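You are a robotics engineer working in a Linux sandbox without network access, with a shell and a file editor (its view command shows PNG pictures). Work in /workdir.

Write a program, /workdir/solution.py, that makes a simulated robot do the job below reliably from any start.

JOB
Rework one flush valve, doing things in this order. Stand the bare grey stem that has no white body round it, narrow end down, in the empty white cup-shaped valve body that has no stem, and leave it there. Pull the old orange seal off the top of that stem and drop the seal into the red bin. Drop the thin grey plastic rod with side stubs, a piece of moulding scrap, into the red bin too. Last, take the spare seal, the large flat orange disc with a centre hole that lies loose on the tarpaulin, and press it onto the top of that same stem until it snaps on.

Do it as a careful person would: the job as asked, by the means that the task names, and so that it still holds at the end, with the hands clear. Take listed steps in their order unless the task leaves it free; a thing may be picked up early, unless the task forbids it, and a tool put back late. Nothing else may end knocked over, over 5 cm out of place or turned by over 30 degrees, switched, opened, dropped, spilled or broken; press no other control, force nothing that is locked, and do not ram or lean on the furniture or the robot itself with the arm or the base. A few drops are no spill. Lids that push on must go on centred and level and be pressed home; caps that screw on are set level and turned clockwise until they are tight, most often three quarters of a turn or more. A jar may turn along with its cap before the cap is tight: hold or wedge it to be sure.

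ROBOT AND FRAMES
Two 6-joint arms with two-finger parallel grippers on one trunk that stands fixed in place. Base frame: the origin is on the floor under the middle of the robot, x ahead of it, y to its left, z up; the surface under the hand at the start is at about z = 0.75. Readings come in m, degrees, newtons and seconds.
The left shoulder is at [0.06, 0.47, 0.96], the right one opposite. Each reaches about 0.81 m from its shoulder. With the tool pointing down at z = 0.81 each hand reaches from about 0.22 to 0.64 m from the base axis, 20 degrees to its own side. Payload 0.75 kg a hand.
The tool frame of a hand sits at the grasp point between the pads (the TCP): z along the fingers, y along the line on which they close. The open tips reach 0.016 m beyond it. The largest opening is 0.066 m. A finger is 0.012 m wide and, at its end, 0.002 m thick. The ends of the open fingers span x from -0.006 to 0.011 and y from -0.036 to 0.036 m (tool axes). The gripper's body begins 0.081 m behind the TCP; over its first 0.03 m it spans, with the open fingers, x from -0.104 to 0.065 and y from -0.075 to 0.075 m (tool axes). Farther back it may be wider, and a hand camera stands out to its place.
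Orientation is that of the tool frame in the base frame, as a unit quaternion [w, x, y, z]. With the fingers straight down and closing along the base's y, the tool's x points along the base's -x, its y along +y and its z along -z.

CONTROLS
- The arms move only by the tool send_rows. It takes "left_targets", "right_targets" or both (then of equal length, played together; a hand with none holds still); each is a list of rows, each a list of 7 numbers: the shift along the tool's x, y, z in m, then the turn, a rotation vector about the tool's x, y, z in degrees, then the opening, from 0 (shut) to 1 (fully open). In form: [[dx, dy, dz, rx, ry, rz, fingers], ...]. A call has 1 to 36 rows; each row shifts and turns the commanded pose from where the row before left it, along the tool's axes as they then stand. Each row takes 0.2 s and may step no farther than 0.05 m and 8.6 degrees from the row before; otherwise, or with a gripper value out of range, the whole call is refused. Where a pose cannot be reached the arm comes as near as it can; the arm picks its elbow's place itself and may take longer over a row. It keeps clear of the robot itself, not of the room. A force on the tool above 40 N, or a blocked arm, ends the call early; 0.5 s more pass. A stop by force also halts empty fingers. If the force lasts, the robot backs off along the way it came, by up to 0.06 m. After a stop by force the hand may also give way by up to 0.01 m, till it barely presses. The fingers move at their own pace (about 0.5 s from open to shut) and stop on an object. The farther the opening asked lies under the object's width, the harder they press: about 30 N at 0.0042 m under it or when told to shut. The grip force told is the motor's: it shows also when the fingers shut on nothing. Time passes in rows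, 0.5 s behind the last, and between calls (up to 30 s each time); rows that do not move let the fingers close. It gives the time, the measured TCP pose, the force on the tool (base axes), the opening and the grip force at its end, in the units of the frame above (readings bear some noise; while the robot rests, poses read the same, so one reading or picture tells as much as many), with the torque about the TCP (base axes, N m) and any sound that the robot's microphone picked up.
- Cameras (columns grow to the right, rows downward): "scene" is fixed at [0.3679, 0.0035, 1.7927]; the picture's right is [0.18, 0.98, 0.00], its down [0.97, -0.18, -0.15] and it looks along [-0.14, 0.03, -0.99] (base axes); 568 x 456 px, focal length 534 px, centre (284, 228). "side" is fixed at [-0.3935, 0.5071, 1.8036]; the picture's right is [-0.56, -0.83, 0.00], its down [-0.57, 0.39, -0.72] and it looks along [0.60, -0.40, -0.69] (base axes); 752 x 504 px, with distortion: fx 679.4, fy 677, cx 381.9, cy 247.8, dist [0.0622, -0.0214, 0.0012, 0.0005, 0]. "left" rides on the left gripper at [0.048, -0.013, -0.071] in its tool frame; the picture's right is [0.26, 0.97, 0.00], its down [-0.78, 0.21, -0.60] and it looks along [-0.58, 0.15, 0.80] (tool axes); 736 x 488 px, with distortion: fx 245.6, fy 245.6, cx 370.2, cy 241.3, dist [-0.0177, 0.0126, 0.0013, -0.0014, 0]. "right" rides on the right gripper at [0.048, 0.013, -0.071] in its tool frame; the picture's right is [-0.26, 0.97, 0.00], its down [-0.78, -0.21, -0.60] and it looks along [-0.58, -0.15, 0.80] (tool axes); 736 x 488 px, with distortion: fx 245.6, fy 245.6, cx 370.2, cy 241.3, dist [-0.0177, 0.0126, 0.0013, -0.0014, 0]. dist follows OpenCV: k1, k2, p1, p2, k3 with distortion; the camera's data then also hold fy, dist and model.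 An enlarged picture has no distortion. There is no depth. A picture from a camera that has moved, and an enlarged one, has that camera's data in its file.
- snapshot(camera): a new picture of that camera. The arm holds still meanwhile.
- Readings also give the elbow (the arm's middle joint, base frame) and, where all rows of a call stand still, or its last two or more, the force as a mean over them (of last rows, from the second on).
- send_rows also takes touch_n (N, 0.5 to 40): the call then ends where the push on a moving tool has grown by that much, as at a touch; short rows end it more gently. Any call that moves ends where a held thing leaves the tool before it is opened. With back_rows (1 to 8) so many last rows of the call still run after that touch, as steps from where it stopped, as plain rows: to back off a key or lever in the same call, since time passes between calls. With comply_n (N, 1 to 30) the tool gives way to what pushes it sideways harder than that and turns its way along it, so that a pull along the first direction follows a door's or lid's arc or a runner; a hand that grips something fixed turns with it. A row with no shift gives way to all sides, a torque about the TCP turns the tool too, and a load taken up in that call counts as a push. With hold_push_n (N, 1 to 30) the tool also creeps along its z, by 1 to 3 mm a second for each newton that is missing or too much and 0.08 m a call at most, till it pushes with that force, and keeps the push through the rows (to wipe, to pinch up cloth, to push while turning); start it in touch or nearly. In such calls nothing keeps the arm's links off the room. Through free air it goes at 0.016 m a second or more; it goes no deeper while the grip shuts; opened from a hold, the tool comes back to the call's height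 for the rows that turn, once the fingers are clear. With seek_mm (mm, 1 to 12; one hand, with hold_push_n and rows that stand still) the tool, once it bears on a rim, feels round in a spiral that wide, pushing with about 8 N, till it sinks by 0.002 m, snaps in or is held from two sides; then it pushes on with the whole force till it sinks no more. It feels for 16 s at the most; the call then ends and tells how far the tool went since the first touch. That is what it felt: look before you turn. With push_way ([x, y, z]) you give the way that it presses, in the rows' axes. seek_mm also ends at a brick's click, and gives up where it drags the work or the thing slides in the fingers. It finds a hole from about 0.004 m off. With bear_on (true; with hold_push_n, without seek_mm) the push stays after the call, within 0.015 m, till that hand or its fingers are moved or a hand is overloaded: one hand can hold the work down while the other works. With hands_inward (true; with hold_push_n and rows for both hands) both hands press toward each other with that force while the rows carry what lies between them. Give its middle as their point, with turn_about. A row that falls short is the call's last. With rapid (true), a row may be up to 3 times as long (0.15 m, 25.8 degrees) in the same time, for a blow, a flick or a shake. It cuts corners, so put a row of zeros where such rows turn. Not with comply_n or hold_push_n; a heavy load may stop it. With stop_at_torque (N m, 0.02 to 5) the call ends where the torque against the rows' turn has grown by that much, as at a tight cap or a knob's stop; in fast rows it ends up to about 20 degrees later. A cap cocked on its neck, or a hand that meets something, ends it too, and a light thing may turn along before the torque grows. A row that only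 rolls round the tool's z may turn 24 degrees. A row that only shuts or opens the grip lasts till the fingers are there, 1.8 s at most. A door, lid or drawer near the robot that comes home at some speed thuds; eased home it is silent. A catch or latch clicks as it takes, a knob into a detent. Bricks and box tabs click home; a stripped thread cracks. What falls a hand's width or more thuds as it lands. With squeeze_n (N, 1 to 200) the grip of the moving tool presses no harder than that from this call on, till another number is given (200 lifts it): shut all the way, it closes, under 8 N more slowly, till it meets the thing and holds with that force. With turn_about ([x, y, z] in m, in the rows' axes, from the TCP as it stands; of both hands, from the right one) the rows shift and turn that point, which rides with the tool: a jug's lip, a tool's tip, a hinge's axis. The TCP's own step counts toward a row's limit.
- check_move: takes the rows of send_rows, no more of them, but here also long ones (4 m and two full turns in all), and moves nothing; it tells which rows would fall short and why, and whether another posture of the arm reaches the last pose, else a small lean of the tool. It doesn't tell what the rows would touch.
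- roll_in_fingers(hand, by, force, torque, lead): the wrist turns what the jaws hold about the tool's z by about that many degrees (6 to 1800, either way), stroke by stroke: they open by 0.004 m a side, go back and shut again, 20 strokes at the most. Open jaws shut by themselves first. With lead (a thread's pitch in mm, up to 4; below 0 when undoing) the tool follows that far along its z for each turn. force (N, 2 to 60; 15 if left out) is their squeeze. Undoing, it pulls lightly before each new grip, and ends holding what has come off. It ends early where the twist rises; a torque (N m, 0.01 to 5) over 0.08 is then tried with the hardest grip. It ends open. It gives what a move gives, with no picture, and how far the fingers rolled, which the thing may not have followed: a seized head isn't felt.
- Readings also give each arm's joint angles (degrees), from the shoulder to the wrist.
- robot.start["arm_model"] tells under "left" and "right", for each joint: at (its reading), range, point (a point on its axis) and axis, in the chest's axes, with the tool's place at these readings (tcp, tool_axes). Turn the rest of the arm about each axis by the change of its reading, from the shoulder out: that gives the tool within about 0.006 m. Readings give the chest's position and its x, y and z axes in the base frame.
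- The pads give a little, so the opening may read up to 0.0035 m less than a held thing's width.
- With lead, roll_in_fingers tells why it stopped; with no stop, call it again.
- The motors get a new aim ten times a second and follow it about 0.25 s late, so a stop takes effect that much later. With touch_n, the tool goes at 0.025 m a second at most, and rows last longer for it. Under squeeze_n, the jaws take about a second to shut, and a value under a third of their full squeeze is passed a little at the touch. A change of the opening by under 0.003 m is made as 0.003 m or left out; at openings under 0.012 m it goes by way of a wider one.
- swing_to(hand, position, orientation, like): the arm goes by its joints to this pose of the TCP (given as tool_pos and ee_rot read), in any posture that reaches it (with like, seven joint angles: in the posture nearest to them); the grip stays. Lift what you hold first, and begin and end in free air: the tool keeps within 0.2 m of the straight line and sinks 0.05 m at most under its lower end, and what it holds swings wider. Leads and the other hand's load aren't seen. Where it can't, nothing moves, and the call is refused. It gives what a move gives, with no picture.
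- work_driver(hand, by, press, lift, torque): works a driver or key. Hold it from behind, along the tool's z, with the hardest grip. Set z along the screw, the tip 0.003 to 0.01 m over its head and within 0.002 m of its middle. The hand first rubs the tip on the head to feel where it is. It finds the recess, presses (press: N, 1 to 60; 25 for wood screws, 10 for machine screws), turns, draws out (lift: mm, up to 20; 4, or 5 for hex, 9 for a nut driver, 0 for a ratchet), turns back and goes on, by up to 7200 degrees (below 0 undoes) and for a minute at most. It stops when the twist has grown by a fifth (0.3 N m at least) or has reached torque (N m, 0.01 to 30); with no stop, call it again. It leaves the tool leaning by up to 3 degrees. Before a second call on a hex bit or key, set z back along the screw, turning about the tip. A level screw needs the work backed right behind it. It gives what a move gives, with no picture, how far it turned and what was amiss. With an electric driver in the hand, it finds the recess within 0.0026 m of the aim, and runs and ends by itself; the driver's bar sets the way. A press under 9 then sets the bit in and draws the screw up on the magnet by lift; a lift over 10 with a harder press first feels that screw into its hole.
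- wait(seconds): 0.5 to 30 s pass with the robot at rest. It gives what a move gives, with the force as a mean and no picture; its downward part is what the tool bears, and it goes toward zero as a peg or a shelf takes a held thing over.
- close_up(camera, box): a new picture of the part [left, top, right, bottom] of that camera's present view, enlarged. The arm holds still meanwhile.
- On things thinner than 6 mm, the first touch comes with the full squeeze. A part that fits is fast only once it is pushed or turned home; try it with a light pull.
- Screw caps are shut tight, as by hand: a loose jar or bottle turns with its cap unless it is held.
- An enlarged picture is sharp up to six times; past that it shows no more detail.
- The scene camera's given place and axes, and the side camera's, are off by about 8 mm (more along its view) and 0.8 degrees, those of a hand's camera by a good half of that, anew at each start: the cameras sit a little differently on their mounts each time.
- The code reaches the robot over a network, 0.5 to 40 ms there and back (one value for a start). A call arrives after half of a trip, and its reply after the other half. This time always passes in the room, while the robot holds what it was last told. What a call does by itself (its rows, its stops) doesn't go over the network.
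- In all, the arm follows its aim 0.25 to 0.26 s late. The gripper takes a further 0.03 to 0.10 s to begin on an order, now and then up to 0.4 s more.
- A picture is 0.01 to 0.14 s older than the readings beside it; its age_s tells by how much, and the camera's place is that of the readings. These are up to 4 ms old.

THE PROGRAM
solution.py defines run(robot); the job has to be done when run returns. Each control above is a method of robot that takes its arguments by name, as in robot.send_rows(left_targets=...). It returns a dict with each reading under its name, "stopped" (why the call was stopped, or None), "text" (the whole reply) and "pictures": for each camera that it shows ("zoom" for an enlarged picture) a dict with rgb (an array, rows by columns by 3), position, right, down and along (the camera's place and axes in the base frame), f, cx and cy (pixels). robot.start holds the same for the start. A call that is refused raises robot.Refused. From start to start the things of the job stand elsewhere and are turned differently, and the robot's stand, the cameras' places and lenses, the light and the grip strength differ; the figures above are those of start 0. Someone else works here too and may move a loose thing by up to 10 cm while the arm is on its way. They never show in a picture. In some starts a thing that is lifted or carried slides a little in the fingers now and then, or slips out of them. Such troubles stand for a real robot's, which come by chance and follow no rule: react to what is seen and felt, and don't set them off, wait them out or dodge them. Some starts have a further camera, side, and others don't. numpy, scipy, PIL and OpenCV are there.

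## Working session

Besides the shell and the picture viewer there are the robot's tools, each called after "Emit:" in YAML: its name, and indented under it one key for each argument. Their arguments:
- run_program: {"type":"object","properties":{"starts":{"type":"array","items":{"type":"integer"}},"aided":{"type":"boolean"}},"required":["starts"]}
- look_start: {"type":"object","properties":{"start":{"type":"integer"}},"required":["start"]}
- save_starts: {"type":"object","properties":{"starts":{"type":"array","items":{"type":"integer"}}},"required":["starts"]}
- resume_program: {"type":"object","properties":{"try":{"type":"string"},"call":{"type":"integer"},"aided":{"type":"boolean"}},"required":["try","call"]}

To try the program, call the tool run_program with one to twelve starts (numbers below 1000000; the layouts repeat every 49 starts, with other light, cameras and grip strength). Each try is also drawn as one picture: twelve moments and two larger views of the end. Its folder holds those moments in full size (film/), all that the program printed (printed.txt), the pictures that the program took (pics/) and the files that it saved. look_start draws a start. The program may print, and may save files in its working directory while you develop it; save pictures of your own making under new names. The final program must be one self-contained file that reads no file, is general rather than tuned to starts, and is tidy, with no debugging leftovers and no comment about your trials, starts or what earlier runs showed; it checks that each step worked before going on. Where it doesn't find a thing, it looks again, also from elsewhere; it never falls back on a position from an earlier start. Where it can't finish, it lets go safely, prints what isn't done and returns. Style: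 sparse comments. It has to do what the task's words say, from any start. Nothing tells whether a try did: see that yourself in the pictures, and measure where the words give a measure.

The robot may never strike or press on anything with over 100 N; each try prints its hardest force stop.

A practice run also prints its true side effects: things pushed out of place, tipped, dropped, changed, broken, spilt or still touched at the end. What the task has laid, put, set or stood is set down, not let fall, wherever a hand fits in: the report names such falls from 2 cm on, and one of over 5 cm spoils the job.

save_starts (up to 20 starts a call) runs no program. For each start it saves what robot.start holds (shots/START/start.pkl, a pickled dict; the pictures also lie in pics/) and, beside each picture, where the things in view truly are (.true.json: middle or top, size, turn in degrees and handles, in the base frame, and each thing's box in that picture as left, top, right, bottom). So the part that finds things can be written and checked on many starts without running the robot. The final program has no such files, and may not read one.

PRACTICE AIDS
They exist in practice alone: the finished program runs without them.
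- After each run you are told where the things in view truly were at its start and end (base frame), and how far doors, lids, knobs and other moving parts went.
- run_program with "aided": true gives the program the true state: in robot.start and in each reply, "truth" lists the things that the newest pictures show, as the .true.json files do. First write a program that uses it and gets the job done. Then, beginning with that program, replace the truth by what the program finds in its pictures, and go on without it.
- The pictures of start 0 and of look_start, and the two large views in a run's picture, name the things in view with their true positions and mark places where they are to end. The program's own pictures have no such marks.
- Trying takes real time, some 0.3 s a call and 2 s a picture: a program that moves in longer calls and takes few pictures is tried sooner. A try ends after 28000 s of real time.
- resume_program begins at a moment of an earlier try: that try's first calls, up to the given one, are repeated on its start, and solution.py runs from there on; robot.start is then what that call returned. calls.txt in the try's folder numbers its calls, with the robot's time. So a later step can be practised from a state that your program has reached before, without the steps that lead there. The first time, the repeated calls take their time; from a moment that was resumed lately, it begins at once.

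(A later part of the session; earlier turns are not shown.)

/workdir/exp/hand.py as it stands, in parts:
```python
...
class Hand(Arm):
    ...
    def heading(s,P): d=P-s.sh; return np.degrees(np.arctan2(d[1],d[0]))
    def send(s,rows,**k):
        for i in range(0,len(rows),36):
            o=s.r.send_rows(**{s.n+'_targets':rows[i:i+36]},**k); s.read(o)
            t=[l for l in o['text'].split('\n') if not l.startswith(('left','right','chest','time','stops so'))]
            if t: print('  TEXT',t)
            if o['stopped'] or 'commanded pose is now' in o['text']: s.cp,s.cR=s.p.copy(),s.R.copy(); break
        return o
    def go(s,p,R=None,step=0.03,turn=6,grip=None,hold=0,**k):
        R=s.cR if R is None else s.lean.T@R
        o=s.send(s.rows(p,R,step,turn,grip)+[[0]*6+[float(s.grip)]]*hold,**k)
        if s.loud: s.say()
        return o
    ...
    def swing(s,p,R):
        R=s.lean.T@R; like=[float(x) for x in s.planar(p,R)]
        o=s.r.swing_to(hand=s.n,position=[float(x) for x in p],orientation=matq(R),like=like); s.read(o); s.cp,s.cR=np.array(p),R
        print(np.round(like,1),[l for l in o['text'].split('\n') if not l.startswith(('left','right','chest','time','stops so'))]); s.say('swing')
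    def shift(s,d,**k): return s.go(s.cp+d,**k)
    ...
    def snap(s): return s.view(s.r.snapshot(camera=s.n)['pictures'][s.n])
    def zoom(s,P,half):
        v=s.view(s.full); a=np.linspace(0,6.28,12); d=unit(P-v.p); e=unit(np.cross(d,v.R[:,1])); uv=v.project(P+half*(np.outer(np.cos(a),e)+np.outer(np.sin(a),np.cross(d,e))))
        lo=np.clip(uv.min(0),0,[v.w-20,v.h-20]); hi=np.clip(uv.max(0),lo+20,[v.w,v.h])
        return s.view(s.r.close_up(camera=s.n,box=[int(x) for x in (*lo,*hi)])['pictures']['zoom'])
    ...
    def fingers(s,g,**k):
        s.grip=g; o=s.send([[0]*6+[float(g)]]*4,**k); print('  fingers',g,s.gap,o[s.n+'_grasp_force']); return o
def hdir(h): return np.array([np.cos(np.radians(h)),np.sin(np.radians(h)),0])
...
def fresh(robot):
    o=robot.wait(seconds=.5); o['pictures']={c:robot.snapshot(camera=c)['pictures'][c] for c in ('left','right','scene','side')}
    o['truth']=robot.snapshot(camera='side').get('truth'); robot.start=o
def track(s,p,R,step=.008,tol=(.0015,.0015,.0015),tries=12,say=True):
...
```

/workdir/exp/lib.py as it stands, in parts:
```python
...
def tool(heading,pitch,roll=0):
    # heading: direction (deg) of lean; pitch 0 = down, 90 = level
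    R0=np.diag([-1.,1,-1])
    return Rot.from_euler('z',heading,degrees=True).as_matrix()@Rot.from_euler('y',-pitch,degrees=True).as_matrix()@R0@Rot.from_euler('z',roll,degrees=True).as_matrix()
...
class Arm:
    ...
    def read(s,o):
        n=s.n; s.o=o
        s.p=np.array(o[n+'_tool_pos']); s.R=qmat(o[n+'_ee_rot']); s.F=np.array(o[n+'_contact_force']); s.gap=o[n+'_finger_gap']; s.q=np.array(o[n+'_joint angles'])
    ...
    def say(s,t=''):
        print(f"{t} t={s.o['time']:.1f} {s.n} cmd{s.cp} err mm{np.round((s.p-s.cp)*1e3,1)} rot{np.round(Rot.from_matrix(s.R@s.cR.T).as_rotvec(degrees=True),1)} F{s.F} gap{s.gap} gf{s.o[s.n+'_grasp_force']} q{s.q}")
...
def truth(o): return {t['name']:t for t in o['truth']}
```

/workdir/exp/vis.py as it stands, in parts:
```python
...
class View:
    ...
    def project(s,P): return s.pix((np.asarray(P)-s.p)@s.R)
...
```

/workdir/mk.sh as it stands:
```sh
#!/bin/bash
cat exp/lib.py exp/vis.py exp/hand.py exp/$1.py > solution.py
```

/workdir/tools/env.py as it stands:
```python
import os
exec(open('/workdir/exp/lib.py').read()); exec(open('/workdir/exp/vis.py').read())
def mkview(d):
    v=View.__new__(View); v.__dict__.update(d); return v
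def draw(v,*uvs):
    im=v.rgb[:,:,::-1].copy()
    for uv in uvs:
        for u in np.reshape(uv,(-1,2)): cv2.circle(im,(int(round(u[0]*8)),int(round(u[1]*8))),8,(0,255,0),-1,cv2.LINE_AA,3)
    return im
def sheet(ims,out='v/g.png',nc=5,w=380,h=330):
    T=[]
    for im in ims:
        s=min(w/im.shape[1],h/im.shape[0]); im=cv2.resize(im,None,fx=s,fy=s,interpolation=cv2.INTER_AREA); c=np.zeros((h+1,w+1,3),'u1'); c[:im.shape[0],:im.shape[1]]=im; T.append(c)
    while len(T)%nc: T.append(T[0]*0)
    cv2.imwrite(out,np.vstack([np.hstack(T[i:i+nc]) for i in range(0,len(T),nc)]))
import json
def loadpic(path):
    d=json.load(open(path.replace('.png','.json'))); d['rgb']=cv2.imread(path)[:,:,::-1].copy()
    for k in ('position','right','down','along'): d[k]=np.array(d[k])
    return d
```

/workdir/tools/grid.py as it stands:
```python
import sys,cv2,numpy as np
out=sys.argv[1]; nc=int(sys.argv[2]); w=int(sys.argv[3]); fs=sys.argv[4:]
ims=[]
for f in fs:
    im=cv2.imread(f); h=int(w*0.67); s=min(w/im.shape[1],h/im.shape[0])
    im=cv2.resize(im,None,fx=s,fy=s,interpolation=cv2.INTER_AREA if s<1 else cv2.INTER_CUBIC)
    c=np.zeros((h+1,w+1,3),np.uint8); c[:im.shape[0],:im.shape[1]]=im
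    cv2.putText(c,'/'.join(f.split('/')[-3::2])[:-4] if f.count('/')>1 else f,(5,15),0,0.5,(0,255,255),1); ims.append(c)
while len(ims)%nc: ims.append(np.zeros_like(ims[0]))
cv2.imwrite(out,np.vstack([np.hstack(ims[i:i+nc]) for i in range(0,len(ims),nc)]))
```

```bash
cd /workdir; cat > tools/spr.py <<'EOF'
import json,glob,numpy as np
def things(s):
    T={}
    for f in glob.glob(f'shots/{s}/pics/*.true.json'):
        for t in json.load(open(f))['things']: T.setdefault(t['name'],t)
    return T
if __name__=='__main__':
  for s in range(49):
    T=things(s)
    if 'plastic sprue' not in T: print(s,'none'); continue
    p=np.array(T['plastic sprue']['centre'][:2]); y=T['plastic sprue']['yaw']; b=np.array(T['reject bin']['centre'][:2]); c=np.array(T['take-apart flush valve']['centre'][:2]); st=np.array(T['pull-out valve stem']['centre'][:2])
    db=np.linalg.norm(np.maximum(abs(p-b)-[.1,.13],0))
    print(s,'spr',p,int(y),'bin %.0f cup %.0f stem %.0f  L %.2f R %.2f'%(db*1e3,np.linalg.norm(p-c)*1e3,np.linalg.norm(p-st)*1e3,np.linalg.norm(p-[.06,.47]),np.linalg.norm(p-[.06,-.47])),'cup',c)
EOF
python3 tools/spr.py; tail -n 3 runs/015_start3/calls.txt
```

```text
0 spr [0.235 0.135] 142 bin 125 cup 177 stem 195  L 0.38 R 0.63 cup [0.35 0.27]
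1 spr [0.249 0.179] 6 bin 169 cup 136 stem 188  L 0.35 R 0.68 cup [0.35 0.27]
2 spr [0.288 0.199] 179 bin 189 cup 94 stem 158  L 0.35 R 0.71 cup [0.35 0.27]
3 spr [0.252 0.022] -112 bin 62 cup 221 stem 187  L 0.49 R 0.53 cup [0.35 0.22]
4 spr [0.327 0.143] -32 bin 133 cup 129 stem 104  L 0.42 R 0.67 cup [0.35 0.27]
5 spr [0.311 0.034] 177 bin 24 cup 239 stem 153  L 0.50 R 0.56 cup [0.35 0.27]
6 spr [0.343 0.084] 146 bin 124 cup 136 stem 87  L 0.48 R 0.62 cup [0.35 0.22]
7 spr [0.24  0.099] 4 bin 139 cup 164 stem 191  L 0.41 R 0.60 cup [0.35 0.22]
8 spr [0.378 0.021] -100 bin 61 cup 212 stem 163  L 0.55 R 0.58 cup [0.45 0.22]
9 spr [0.237 0.098] -73 bin 138 cup 166 stem 194  L 0.41 R 0.59 cup [0.35 0.22]
10 spr [0.341 0.186] 13 bin 176 cup 103 stem 150  L 0.40 R 0.71 cup [0.4  0.27]
11 spr [0.363 0.109] -80 bin 149 cup 112 stem 73  L 0.47 R 0.65 cup [0.35 0.22]
12 spr [0.264 0.009] 133 bin 99 cup 211 stem 217  L 0.50 R 0.52 cup [0.4  0.17]
13 spr [0.237 0.094] -14 bin 84 cup 209 stem 196  L 0.42 R 0.59 cup [0.35 0.27]
14 spr [0.259 0.163] 50 bin 153 cup 140 stem 174  L 0.37 R 0.66 cup [0.35 0.27]
15 spr [0.328 0.126] 7 bin 166 cup 97 stem 112  L 0.44 R 0.65 cup [0.35 0.22]
16 spr [0.394 0.119] -121 bin 159 cup 115 stem 141  L 0.48 R 0.68 cup [0.45 0.22]
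17 spr [0.318 0.011] 14 bin 101 cup 179 stem 163  L 0.53 R 0.55 cup [0.4  0.17]
18 spr [0.257 0.072] -4 bin 112 cup 175 stem 173  L 0.44 R 0.58 cup [0.35 0.22]
19 spr [0.357 0.024] 172 bin 64 cup 196 stem 92  L 0.54 R 0.58 cup [0.35 0.22]
20 spr [0.378 0.019] -91 bin 109 cup 153 stem 103  L 0.55 R 0.58 cup [0.4  0.17]
21 spr [0.33  0.124] 58 bin 114 cup 147 stem 100  L 0.44 R 0.65 cup [0.35 0.27]
22 spr [0.363 0.154] -84 bin 144 cup 117 stem 71  L 0.44 R 0.69 cup [0.35 0.27]
23 spr [0.297 0.028] 70 bin 72 cup 246 stem 239  L 0.50 R 0.55 cup [0.45 0.22]
24 spr [0.407 0.113] 97 bin 103 cup 157 stem 75  L 0.50 R 0.68 cup [0.4  0.27]
25 spr [0.234 0.07 ] 121 bin 110 cup 190 stem 196  L 0.44 R 0.57 cup [0.35 0.22]
26 spr [0.315 0.133] -31 bin 123 cup 141 stem 115  L 0.42 R 0.65 cup [0.35 0.27]
27 spr [0.3   0.031] 150 bin 74 cup 241 stem 235  L 0.50 R 0.56 cup [0.45 0.22]
28 spr [0.274 0.083] 44 bin 123 cup 157 stem 156  L 0.44 R 0.59 cup [0.35 0.22]
29 spr [0.301 0.049] -39 bin 89 cup 178 stem 133  L 0.49 R 0.57 cup [0.35 0.22]
30 spr [0.294 0.121] -129 bin 161 cup 114 stem 142  L 0.42 R 0.64 cup [0.35 0.22]
31 spr [0.321 0.11 ] -112 bin 150 cup 114 stem 113  L 0.44 R 0.64 cup [0.35 0.22]
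32 spr [0.336 0.036] 103 bin 76 cup 195 stem 151  L 0.51 R 0.58 cup [0.4  0.22]
33 spr [0.331 0.094] -70 bin 134 cup 127 stem 100  L 0.46 R 0.63 cup [0.35 0.22]
34 spr [0.256 0.123] -89 bin 163 cup 135 stem 179  L 0.40 R 0.62 cup [0.35 0.22]
35 spr [0.27  0.056] 4 bin 96 cup 209 stem 211  L 0.46 R 0.57 cup [0.4  0.22]
36 spr [0.357 0.139] 170 bin 179 cup 81 stem 94  L 0.44 R 0.68 cup [0.35 0.22]
37 spr [0.302 0.066] -68 bin 108 cup 214 stem 228  L 0.47 R 0.59 cup [0.45 0.22]
38 spr [0.333 0.087] -31 bin 127 cup 134 stem 97  L 0.47 R 0.62 cup [0.35 0.22]
39 spr [0.323 0.103] 142 bin 93 cup 169 stem 110  L 0.45 R 0.63 cup [0.35 0.27]
40 spr [0.316 0.036] 27 bin 76 cup 187 stem 122  L 0.50 R 0.57 cup [0.35 0.22]
41 spr [0.297 0.023] 140 bin 63 cup 204 stem 145  L 0.51 R 0.55 cup [0.35 0.22]
42 spr [0.339 0.13 ] -143 bin 170 cup 91 stem 104  L 0.44 R 0.66 cup [0.35 0.22]
43 spr [0.267 0.067] -45 bin 107 cup 174 stem 164  L 0.45 R 0.58 cup [0.35 0.22]
44 spr [0.312 0.066] -172 bin 56 cup 208 stem 134  L 0.48 R 0.59 cup [0.35 0.27]
45 spr [0.304 0.07 ] 123 bin 60 cup 205 stem 140  L 0.47 R 0.59 cup [0.35 0.27]
46 spr [0.325 0.112] 118 bin 152 cup 111 stem 110  L 0.45 R 0.64 cup [0.35 0.22]
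47 spr [0.319 0.043] -55 bin 133 cup 151 stem 162  L 0.50 R 0.57 cup [0.4  0.17]
48 spr [0.371 0.004] 164 bin 44 cup 217 stem 96  L 0.56 R 0.57 cup [0.35 0.22]
166 124.9 s send_rows
167 124.9 s close_up
168 125.0 s snapshot
```

```bash
cd /workdir; cat > exp/e9.py <<'EOF'
def run(robot):
    fresh(robot)
    T=truth(robot.start); L=Hand(robot,'left'); Rr=Hand(robot,'right'); L.grip=0; Rr.grip=0
    L.mp=np.array([0.0509,-0.0161,-0.0763]); c=robot.start['pictures']['left']; L.mR=L.R.T@View(c).R; L.full=c
    S=np.array([.347,.221,.985]); d=hdir(65)
    Rr.cp=Rr.cp+[0,0,.012]; Rr.cp=Rr.p.copy()
    L.shift([0,0,.04]); Rr.send([[0]*6+[0]]*2); Rr.say(); Rr.shift([0,0,.03]); Rr.say(); Rr.fingers(1); Rr.say()
    Rr.track(Rr.p-.06*d,Rr.R,step=.012,tol=(.01,.01,.02)); Rr.shift(-.08*d+[0,0,.08]); Rr.swing(np.array([.3,-.42,1.1]),tool(10,10))
    B=np.array([.32,-.17,.92])+[0,.06,0]; h=L.heading(B)
    L.loud=True
    L.go(np.array([.33,.08,1.06]),tool(h,30)); L.go(B,tool(h,40)); L.snap(); L.fingers(1); L.snap(); L.go(np.array([.33,.08,1.08]),tool(h,20)); L.snap()
    P=np.array(T['plastic sprue']['centre'])
    L.go(P+[0,.04,.17],tool(h,0)); L.snap(); L.zoom(P,.07)
    L.go(np.array([.30,.1,1.12]),tool(h,0)); R=tool(L.heading(S),5); L.go(S+[0,0,.09],R); L.snap(); L.zoom(S,.05);L.go(S+[0,0,.04],R); L.zoom(S,.05)
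    L.go(S+[0,0,.15],R)
    sc=robot.start['pictures']['scene']; Q=np.array([.42,.1,1.25])
    for roll,g in ((0,1),(0,.2),(90,.2)):
        L.swing(Q,tool(L.heading(Q),90,roll)); L.fingers(g); o=zoom(robot,'scene',sc,L.p-.09*L.R[:,2],.17); print('POSE',L.p,L.R.tolist())
EOF
./mk.sh e9
```

```text
(no output)
```

Emit:
resume_program:
  try: "015_start3"
  call: 168
  aided: true

```text
start 3: the program crashed; ended at 132 s after 11 calls; force stops 0; side effects: open valve seal is still touched; picture: runs/016_start3/film.png
truly, at the start (base frame, m): pull-out valve stem middle [0.43, 0.08, 0.869], turned -90.0 degrees; take-apart flush valve middle [0.35, 0.22, 0.809], turned -90.0 degrees; orange seal middle [0.43, 0.08, 0.985], turned -90.0 degrees; reject bin middle [0.32, -0.17, 0.812], turned 0.0 degrees; plastic sprue middle [0.252, 0.022, 0.753], turned -112.0 degrees; rubber washer middle [0.527, -0.113, 0.79], turned 25.0 degrees; rubber washer middle [0.507, -0.136, 0.778], turned 122.0 degrees; rubber washer middle [0.514, -0.142, 0.778], turned 87.0 degrees; rubber washer middle [0.538, -0.105, 0.789], turned 144.0 degrees; rubber washer middle [0.521, -0.152, 0.779], turned 82.0 degrees; rubber washer middle [0.527, -0.161, 0.779], turned -179.0 degrees; rubber washer middle [0.536, -0.173, 0.778], turned -121.0 degrees; rubber washer middle [0.589, -0.134, 0.806], turned -51.0 degrees; rubber washer middle [0.548, -0.183, 0.776], turned -64.0 degrees; rubber washer middle [0.562, -0.139, 0.774], turned -118.0 degrees; rubber washer middle [0.562, -0.101, 0.753], turned -99.0 degrees
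truly, at the end (base frame, m): pull-out valve stem middle [0.351, 0.223, 0.869], turned -84.0 degrees; take-apart flush valve middle [0.349, 0.221, 0.809], turned -95.0 degrees; orange seal middle [0.342, 0.215, 1.075], turned -84.0 degrees; reject bin middle [0.32, -0.17, 0.812], turned 0.0 degrees; plastic sprue middle [0.252, 0.022, 0.753], turned -112.0 degrees; spare seal middle [0.5, 0.2, 0.752], turned -90.0 degrees; rubber washer middle [0.538, -0.105, 0.789], turned 144.0 degrees; rubber washer middle [0.527, -0.113, 0.79], turned 25.0 degrees; rubber washer middle [0.507, -0.136, 0.778], turned 122.0 degrees; rubber washer middle [0.562, -0.101, 0.753], turned -99.0 degrees; rubber washer middle [0.514, -0.142, 0.778], turned 87.0 degrees; torn rubber washer middle [0.622, 0.487, 0.786], turned 17.0 degrees; valve base middle [0.622, 0.484, 0.785], turned 17.0 degrees; rubber washer middle [0.521, -0.152, 0.779], turned 82.0 degrees; rubber washer middle [0.582, -0.11, 0.759], turned 46.0 degrees; rubber washer middle [0.562, -0.139, 0.774], turned -118.0 degrees
truly, parts that move: valve stem slides from 0 (shut) to -32 (open) mm: 1.5 at the start, 1.5 to 1.5 on the way, 1.5 at the end
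 t=128.1 right cmd[0.3715 0.2019 0.9349] err mm[ 0.1  0.1 -0.1] rot[0. 0. 0.] F[-3.6 -4.4 15.3] gap0.0522 gf32.3 q[ 64.9  52.7   0.   64.1  -2.7 -19.8   5.7]
 t=129.0 right cmd[0.3715 0.2019 0.9649] err mm[ -0.2  -0.8 -29.5] rot[-2.   1.  -0.2] F[-0.8  0.9  2.7] gap0.0518 gf33.0 q[ 64.9  51.9   0.   64.   -2.9 -16.6   6. ]
  fingers 1 0.0658 0.0
 t=130.6 right cmd[0.3715 0.2019 0.9649] err mm[ -0.2  -1.5 -32.7] rot[-3.1  0.9  0.1] F[-2.2 -2.8  3.2] gap0.0658 gf0.0 q[ 64.9  51.9   0.   64.   -3.3 -15.8   5.8]
Traceback (most recent call last):
  File "solution.py", line 236, in run
    Rr.track(Rr.p-.06*d,Rr.R,step=.012,tol=(.01,.01,.02)); Rr.shift(-.08*d+[0,0,.08]); Rr.swing(np.array([.3,-.42,1.1]),tool(10,10))
    ~~~~~~~~^^^^^^^^^^^^^^^^^^^^^^^^^^^^^^^^^^^^^^^^^^^^^
  File "solution.py", line 225, in track
    if np.linalg.norm(s.cp-s.p)>.06: raise RuntimeError('far')
                                     ^^^^^^^^^^^^^^^^^^^^^^^^^
RuntimeError: far
```

```bash
cd /workdir; python3 - <<'EOF'
s=open('exp/e9.py').read()
s=s.replace("Rr.track(Rr.p-.06*d,Rr.R,step=.012,tol=(.01,.01,.02)); Rr.shift(-.08*d+[0,0,.08])","[(Rr.shift(-.015*d+[0,0,.008]),Rr.say()) for i in range(4)]; Rr.shift(-.08*d+[0,0,.08])")
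open('exp/e9.py','w').write(s)
EOF
./mk.sh e9
```

```text
(no output)
```

Emit:
resume_program:
  try: "015_start3"
  call: 168
  aided: true

```text
start 3: the program ran to its end; ended at 163 s after 42 calls; force stops 0; side effects: none; picture: runs/017_start3/film.png
truly, at the start (base frame, m): pull-out valve stem middle [0.43, 0.08, 0.869], turned -90.0 degrees; take-apart flush valve middle [0.35, 0.22, 0.809], turned -90.0 degrees; orange seal middle [0.43, 0.08, 0.985], turned -90.0 degrees; reject bin middle [0.32, -0.17, 0.812], turned 0.0 degrees; plastic sprue middle [0.252, 0.022, 0.753], turned -112.0 degrees; rubber washer middle [0.527, -0.113, 0.79], turned 25.0 degrees; rubber washer middle [0.507, -0.136, 0.778], turned 122.0 degrees; rubber washer middle [0.514, -0.142, 0.778], turned 87.0 degrees; rubber washer middle [0.538, -0.105, 0.789], turned 144.0 degrees; rubber washer middle [0.521, -0.152, 0.779], turned 82.0 degrees; rubber washer middle [0.527, -0.161, 0.779], turned -179.0 degrees; rubber washer middle [0.536, -0.173, 0.778], turned -121.0 degrees; rubber washer middle [0.589, -0.134, 0.806], turned -51.0 degrees; rubber washer middle [0.548, -0.183, 0.776], turned -64.0 degrees; rubber washer middle [0.562, -0.139, 0.774], turned -118.0 degrees; rubber washer middle [0.562, -0.101, 0.753], turned -99.0 degrees
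truly, at the end (base frame, m): pull-out valve stem middle [0.349, 0.221, 0.869], turned -84.0 degrees; take-apart flush valve middle [0.349, 0.221, 0.809], turned -95.0 degrees; orange seal middle [0.33, -0.125, 0.756], turned -109.0 degrees; reject bin middle [0.32, -0.17, 0.813], turned 0.0 degrees; plastic sprue middle [0.252, 0.022, 0.753], turned -112.0 degrees; valve base middle [0.547, -0.347, 0.784], turned 131.0 degrees; valve base middle [0.612, -0.385, 0.784], turned 125.0 degrees
truly, parts that move: valve stem slides from 0 (shut) to -32 (open) mm: 1.5 at the start, 1.5 to 1.5 on the way, 1.5 at the end
ft cmd[ 0.32 -0.11  0.92] err mm[ 1.4  1.6 17.5] rot[-0.4 -1.2  0.1] F[-8.7 20.9 -1.9] gap0.0546 gf32.8 q[65.9 34.   0.  72.8 -1.5 32.5  0.8]
  TEXT ['heard: thud']
  fingers 1 0.0658 0.1
 t=145.7 left cmd[0.33 0.08 1.08] err mm[-0.9 -1.  -4.1] rot[ 0.4 -0.4  0. ] F[-1.   0.2 -9.2] gap0.0658 gf0.0 q[ 54.    9.6   0.   77.    3.7  74.1 -12.4]
 t=147.5 left cmd[0.252 0.062 0.923] err mm[ 3.8 -4.1 21.5] rot[-2.  -1.8  0.1] F[ 2.6 -3.   6.8] gap0.0658 gf0.0 q[64.9 19.8  0.  85.4 -0.9 72.3 -0.6]
 t=149.5 left cmd[0.3  0.1  1.12] err mm[-3.8  2.1 12.5] rot[-1.4 -1.7  0.2] F[-13.2  19.2 -15.9] gap0.0658 gf0.1 q[ 57.6  17.9   0.   51.6  -0.8 108.5  -8.4]
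 t=151.0 left cmd[0.347 0.221 1.075] err mm[-0.7 -1.8  3.5] rot[-0.5 -0.6 -0.5] F[ 12.8 -12.4   8.4] gap0.0658 gf0.1 q[41.2  0.4  0.  86.3  0.  87.7 -0.3]
 t=152.1 left cmd[0.347 0.221 1.025] err mm[-0.2 -1.4  8.9] rot[-1.  -0.9 -0.2] F[10.2 -9.8  6.6] gap0.0658 gf0.0 q[41.   0.1  0.  95.1  0.2 78.5 -0.2]
 t=153.4 left cmd[0.347 0.221 1.135] err mm[-5.6  4.3 10.4] rot[-1.6 -1.5 -0.2] F[-13.   10.1 -13.4] gap0.0658 gf0.0 q[40.9  0.1  0.  73.8  0.2 99.  -0.2]
[ 45.8  -8.1   0.  101.    0.   -2.9   0. ] []
swing t=156.2 left cmd[0.42 0.1  1.25] err mm[  7.7  -6.8 -19.9] rot[2.  1.7 0.2] F[ 12.6 -13.3   6.3] gap0.0658 gf0.1 q[ 45.7  -6.    0.  100.9   1.5  -2.3  -1.6]
  fingers 1 0.0658 0.0
POSE [0.4275 0.0933 1.2301] [[-0.033060242507856885, 0.7159778657266174, 0.6973397422740791], [0.03082859354053258, 0.6981196680459705, -0.7153170813755927], [-0.9989777866327328, -0.0021505527060621255, -0.04515259613160827]]
[ 45.8  -8.1   0.  101.    0.   -2.9   0. ] []
swing t=158.3 left cmd[0.42 0.1  1.25] err mm[  7.4  -6.7 -19.9] rot[1.7 1.8 0.2] F[10.4 -8.7  2.6] gap0.0658 gf0.0 q[ 45.7  -6.    0.  100.9   1.7  -2.3  -1.7]
  fingers 0.2 0.0129 0.0
POSE [0.4273 0.0936 1.2301] [[-0.032322288442433234, 0.7146720398748607, 0.698712491008247], [0.028935686579752207, 0.6994538416671086, -0.7140917654050365], [-0.9990585546963713, -0.0028633543666153893, -0.04328747497566343]]
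[ 45.8  -8.1   0.  101.    0.   -2.9   0. ] []
swing t=161.8 left cmd[0.42 0.1  1.25] err mm[  7.5  -5.9 -19.3] rot[ 2.   1.3 -0.2] F[ 8.5 -8.   0. ] gap0.0129 gf0.0 q[ 45.5  -6.1   0.  101.1  -9.   -2.8 -81.4]
  fingers 0.2 0.0129 0.0
POSE [0.4274 0.0942 1.2307] [[0.7181682464881199, 0.026116517078259627, 0.6953792470816771], [0.6958648847959423, -0.030595175998704982, -0.7175207295357664], [0.0025361080633847233, 0.9991906038095582, -0.04014605104591984]]
```

```bash
cd /workdir; head -n 12 runs/017_start3/printed.txt | cut -c1-200; ls runs/017_start3/pics/*.png | tail -n 12 | xargs -n1 basename | tr '\n' ' '; python3 tools/grid.py v/g.png 3 500 $(ls runs/017_start3/pics/*.png | tail -n 11 | head -n 8)
```

```text
 t=128.1 right cmd[0.3715 0.2017 0.9349] err mm[ 0.1  0.1 -0.1] rot[0.1 0.  0.1] F[-2.9 -4.4 15.9] gap0.0522 gf32.3 q[ 64.9  52.7   0.   64.1  -2.7 -19.8   5.7]
 t=129.0 right cmd[0.3715 0.2017 0.9649] err mm[ -0.2  -0.7 -29.8] rot[-1.9  1.   0. ] F[-0.6  0.3  2.3] gap0.0518 gf33.4 q[ 64.9  51.9   0.   64.   -2.9 -16.6   6. ]
  fingers 1 0.0658 0.0
 t=130.6 right cmd[0.3715 0.2017 0.9649] err mm[ -0.1  -1.2 -32.8] rot[-3.   1.   0.1] F[-1.8 -3.7  3.5] gap0.0658 gf0.0 q[ 64.9  51.9   0.   64.   -3.3 -15.8   5.8]
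 t=131.3 right cmd[0.3652 0.1881 0.9729] err mm[ -0.1  -1.2 -67.1] rot[-5.7  2.   0.1] F[11.1 25.3 -8.1] gap0.0658 gf0.1 q[ 64.8  51.    0.   69.3  -3.2 -17.2   5.5]
 t=132.1 right cmd[0.3588 0.1745 0.9809] err mm[  0.9  -0.  -63. ] rot[-5.4  2.  -0. ] F[11.3 22.6 -7.3] gap0.0658 gf0.0 q[ 64.8  47.3   0.   74.4  -2.8 -18.8   5.2]
 t=132.8 right cmd[0.3525 0.1609 0.9889] err mm[  0.8  -0.3 -59.5] rot[-5.4  2.  -0. ] F[ 9.8 22.3 -7.7] gap0.0658 gf0.0 q[ 64.8  43.4   0.   79.6  -2.8 -20.2   5.1]
 t=133.5 right cmd[0.3461 0.1473 0.9969] err mm[  0.9  -0.2 -58.3] rot[-5.4  1.9  0. ] F[10.3 20.9 -6.7] gap0.0658 gf0.1 q[ 64.7  39.9   0.   84.4  -2.8 -21.6   5.1]
[ 12.1 -27.6   0.  109.3   0.   88.4   0. ] []
swing t=137.7 right cmd[ 0.3  -0.42  1.1 ] err mm[ 3.8  1.8 -4.9] rot[-0.3  0.9  0.3] F[10.8  4.3  6.2] gap0.0658 gf0.1 q[ 12.4 -26.4   0.  109.2  -0.5  88.1   2. ]
 t=139.6 left cmd[0.33 0.08 1.06] err mm[-0.3  2.4 18.8] rot[-1.3 -1.8  0.4] F[-1.5  2.1  4. ] gap0.0546 gf32.9 q[ 52.7   1.6   0.   90.3   6.9  56.8 -15.3]
 t=141.8 left cmd[ 0.32 -0.11  0.92] err mm[ 1.4  1.6 17.5] rot[-0.4 -1.2  0.1] F[-8.7 20.9 -1.9] gap0.0546 gf32.8 q[65.9 34.   0.  72.8 -1.5 32.5  0.8]
199_side.png 214_left.png 216_left.png 218_left.png 220_left.png 221_zoom.png 225_left.png 226_zoom.png 228_zoom.png 233_zoom.png 236_zoom.png 239_zoom.png 
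```

View /workdir/v/g.png

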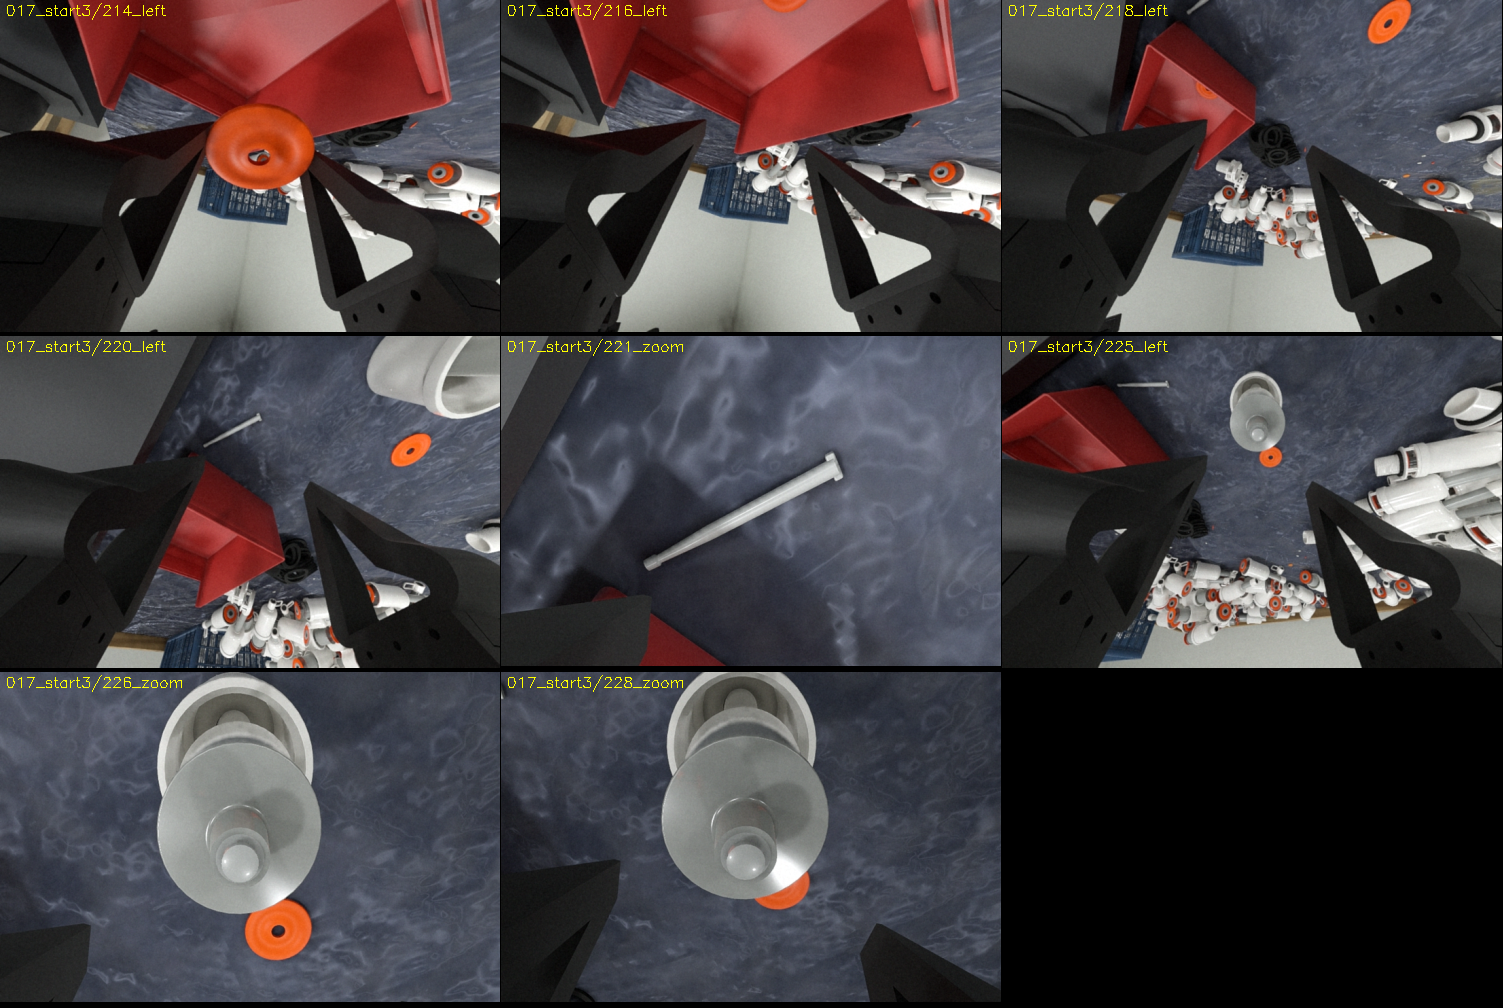

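```bash
cd /workdir; cat > /tmp/t.py <<'EOF'
exec(open('/workdir/tools/env.py').read())
import re,ast
P=[l for l in open('runs/017_start3/printed.txt') if l.startswith('POSE')]
ims=[]
for l,n in zip(P,(233,236,239)):
    m=re.match(r'POSE \[(.*?)\] (.*)',l); p=np.array(m.group(1).split(),float); R=np.array(ast.literal_eval(m.group(2)))
    v=View(loadpic(f'runs/017_start3/pics/{n}_zoom.png'))
    lat=1 if n<239 else 0
    a,b=np.meshgrid(np.arange(-.15,.15,.0006),np.arange(-.28,.05,.0006))
    X=p+a[...,None]*R[:,lat]+b[...,None]*R[:,2]; uv=v.project(X).astype('f4')
    im=cv2.remap(v.rgb[:,:,::-1],uv[...,0],uv[...,1],cv2.INTER_LINEAR); im=(255*(im/255.)**.55).astype('u1').copy()
    for t in np.arange(-.1,.11,.05): u=int((t+.15)/.0006); cv2.line(im,(u,0),(u,600),(0,200,0),1); cv2.putText(im,f'{t*1e3:.0f}',(u,12),0,.4,(0,255,255))
    for t in np.arange(-.25,.01,.05): u=int((t+.28)/.0006); cv2.line(im,(0,u),(600,u),(0,200,0),1); cv2.putText(im,f'{t*1e3:.0f}',(0,u),0,.4,(0,255,255))
    ims.append(im)
cv2.imwrite('v/g.png',np.hstack(ims))
EOF
python3 /tmp/t.py
```

```text
(no output)
```

View /workdir/v/g.png

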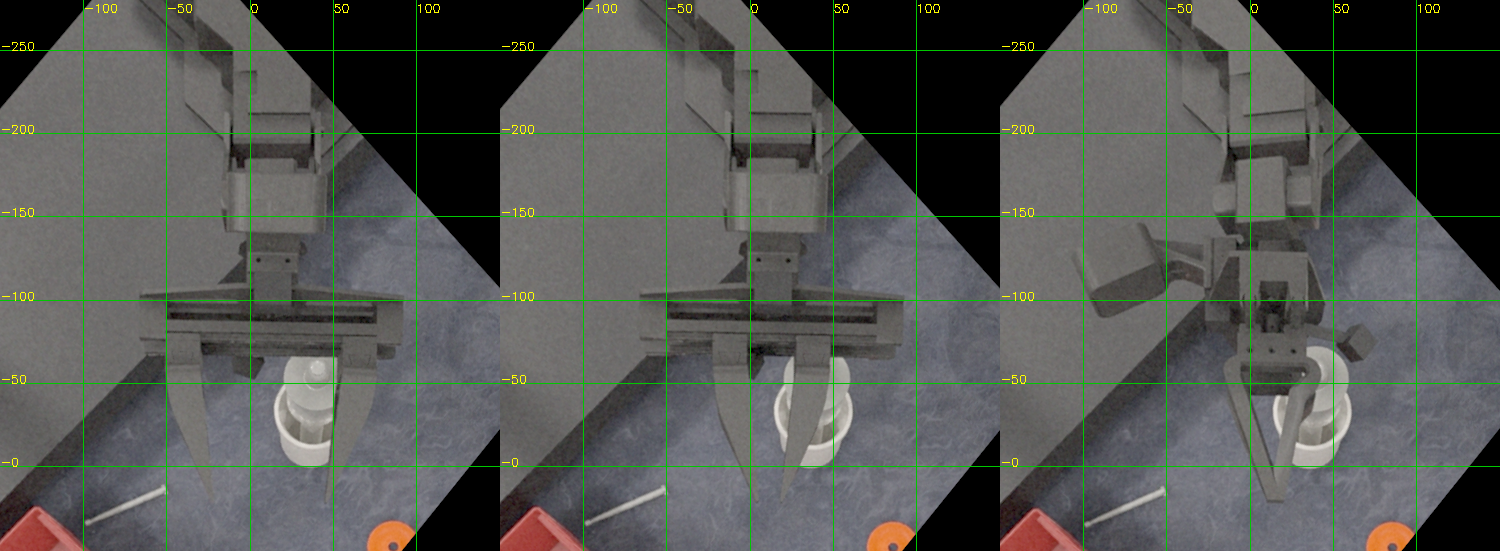

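```bash
cd /workdir; python3 - <<'EOF'
import pickle,numpy as np,json
d=pickle.load(open('shots/0/start.pkl','rb'))
print(d.keys()); 
for k,v in d['arm_model']['left'].items(): print(k,v)
from tools.spr import things
import collections
c=collections.Counter()
for s in range(60):
    T=things(s)
    for n in ('plastic sprue','spare seal','orange seal','pull-out valve stem','take-apart flush valve','reject bin'):
        if n in T: c[n,tuple(T[n]['size'])]+=1
print(c)
EOF
python3 tools/grid.py v/g.png 4 380 shots/{5,8,12,16,20,23,31,36,42,47,52,57}/pics/000_scene.png
```

```text
dict_keys(['stopped', 'text', 'time', 'left_tool_pos', 'left_ee_rot', 'left_contact_force', 'left_ft_torque', 'left_finger_gap', 'left_grasp_force', 'left_joint angles', 'left_elbow', 'right_tool_pos', 'right_ee_rot', 'right_contact_force', 'right_ft_torque', 'right_finger_gap', 'right_grasp_force', 'right_joint angles', 'right_elbow', 'chest position', 'chest axes', 'pictures', 'arm_model'])
at [18.99, 1.65, 0.0, 81.32, -0.08, 97.58, 18.96]
range [[-175.0, 175.0], [-104.0, 70.0], [0.0, 0.0], [2.0, 178.0], [-175.0, 175.0], [-105.0, 126.0], [-175.0, 175.0]]
point [[0.06, 0.47, -0.048], [0.06, 0.47, 0.0], [0.06, 0.47, 0.0], [0.1245, 0.4478, 0.2982], [0.3122, 0.3832, 0.3226], [0.406, 0.351, 0.3349], [0.4051, 0.3514, 0.2302]]
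axis [[0.0, 0.0, -1.0], [0.3254, 0.9456, 0.0], [0.0, 0.0, 0.0], [0.3254, 0.9456, 0.0], [-0.9385, 0.3229, -0.1224], [0.3252, 0.9457, 0.0015], [0.0086, -0.0045, 1.0]]
slides [False, False, False, False, False, False, False]
tcp [0.4044, 0.3519, 0.1352]
tool_axes [[-1.0, -0.0005, 0.0078], [-0.0004, 1.0, 0.0045], [-0.0078, 0.0045, -1.0]]
Counter({('plastic sprue', (0.099, 0.011, 0.007)): 60, ('orange seal', (0.058, 0.058, 0.004)): 60, ('pull-out valve stem', (0.059, 0.059, 0.238)): 60, ('take-apart flush valve', (0.078, 0.078, 0.118)): 60, ('reject bin', (0.2, 0.26, 0.125)): 60, ('spare seal', (0.058, 0.058, 0.004)): 42})
```

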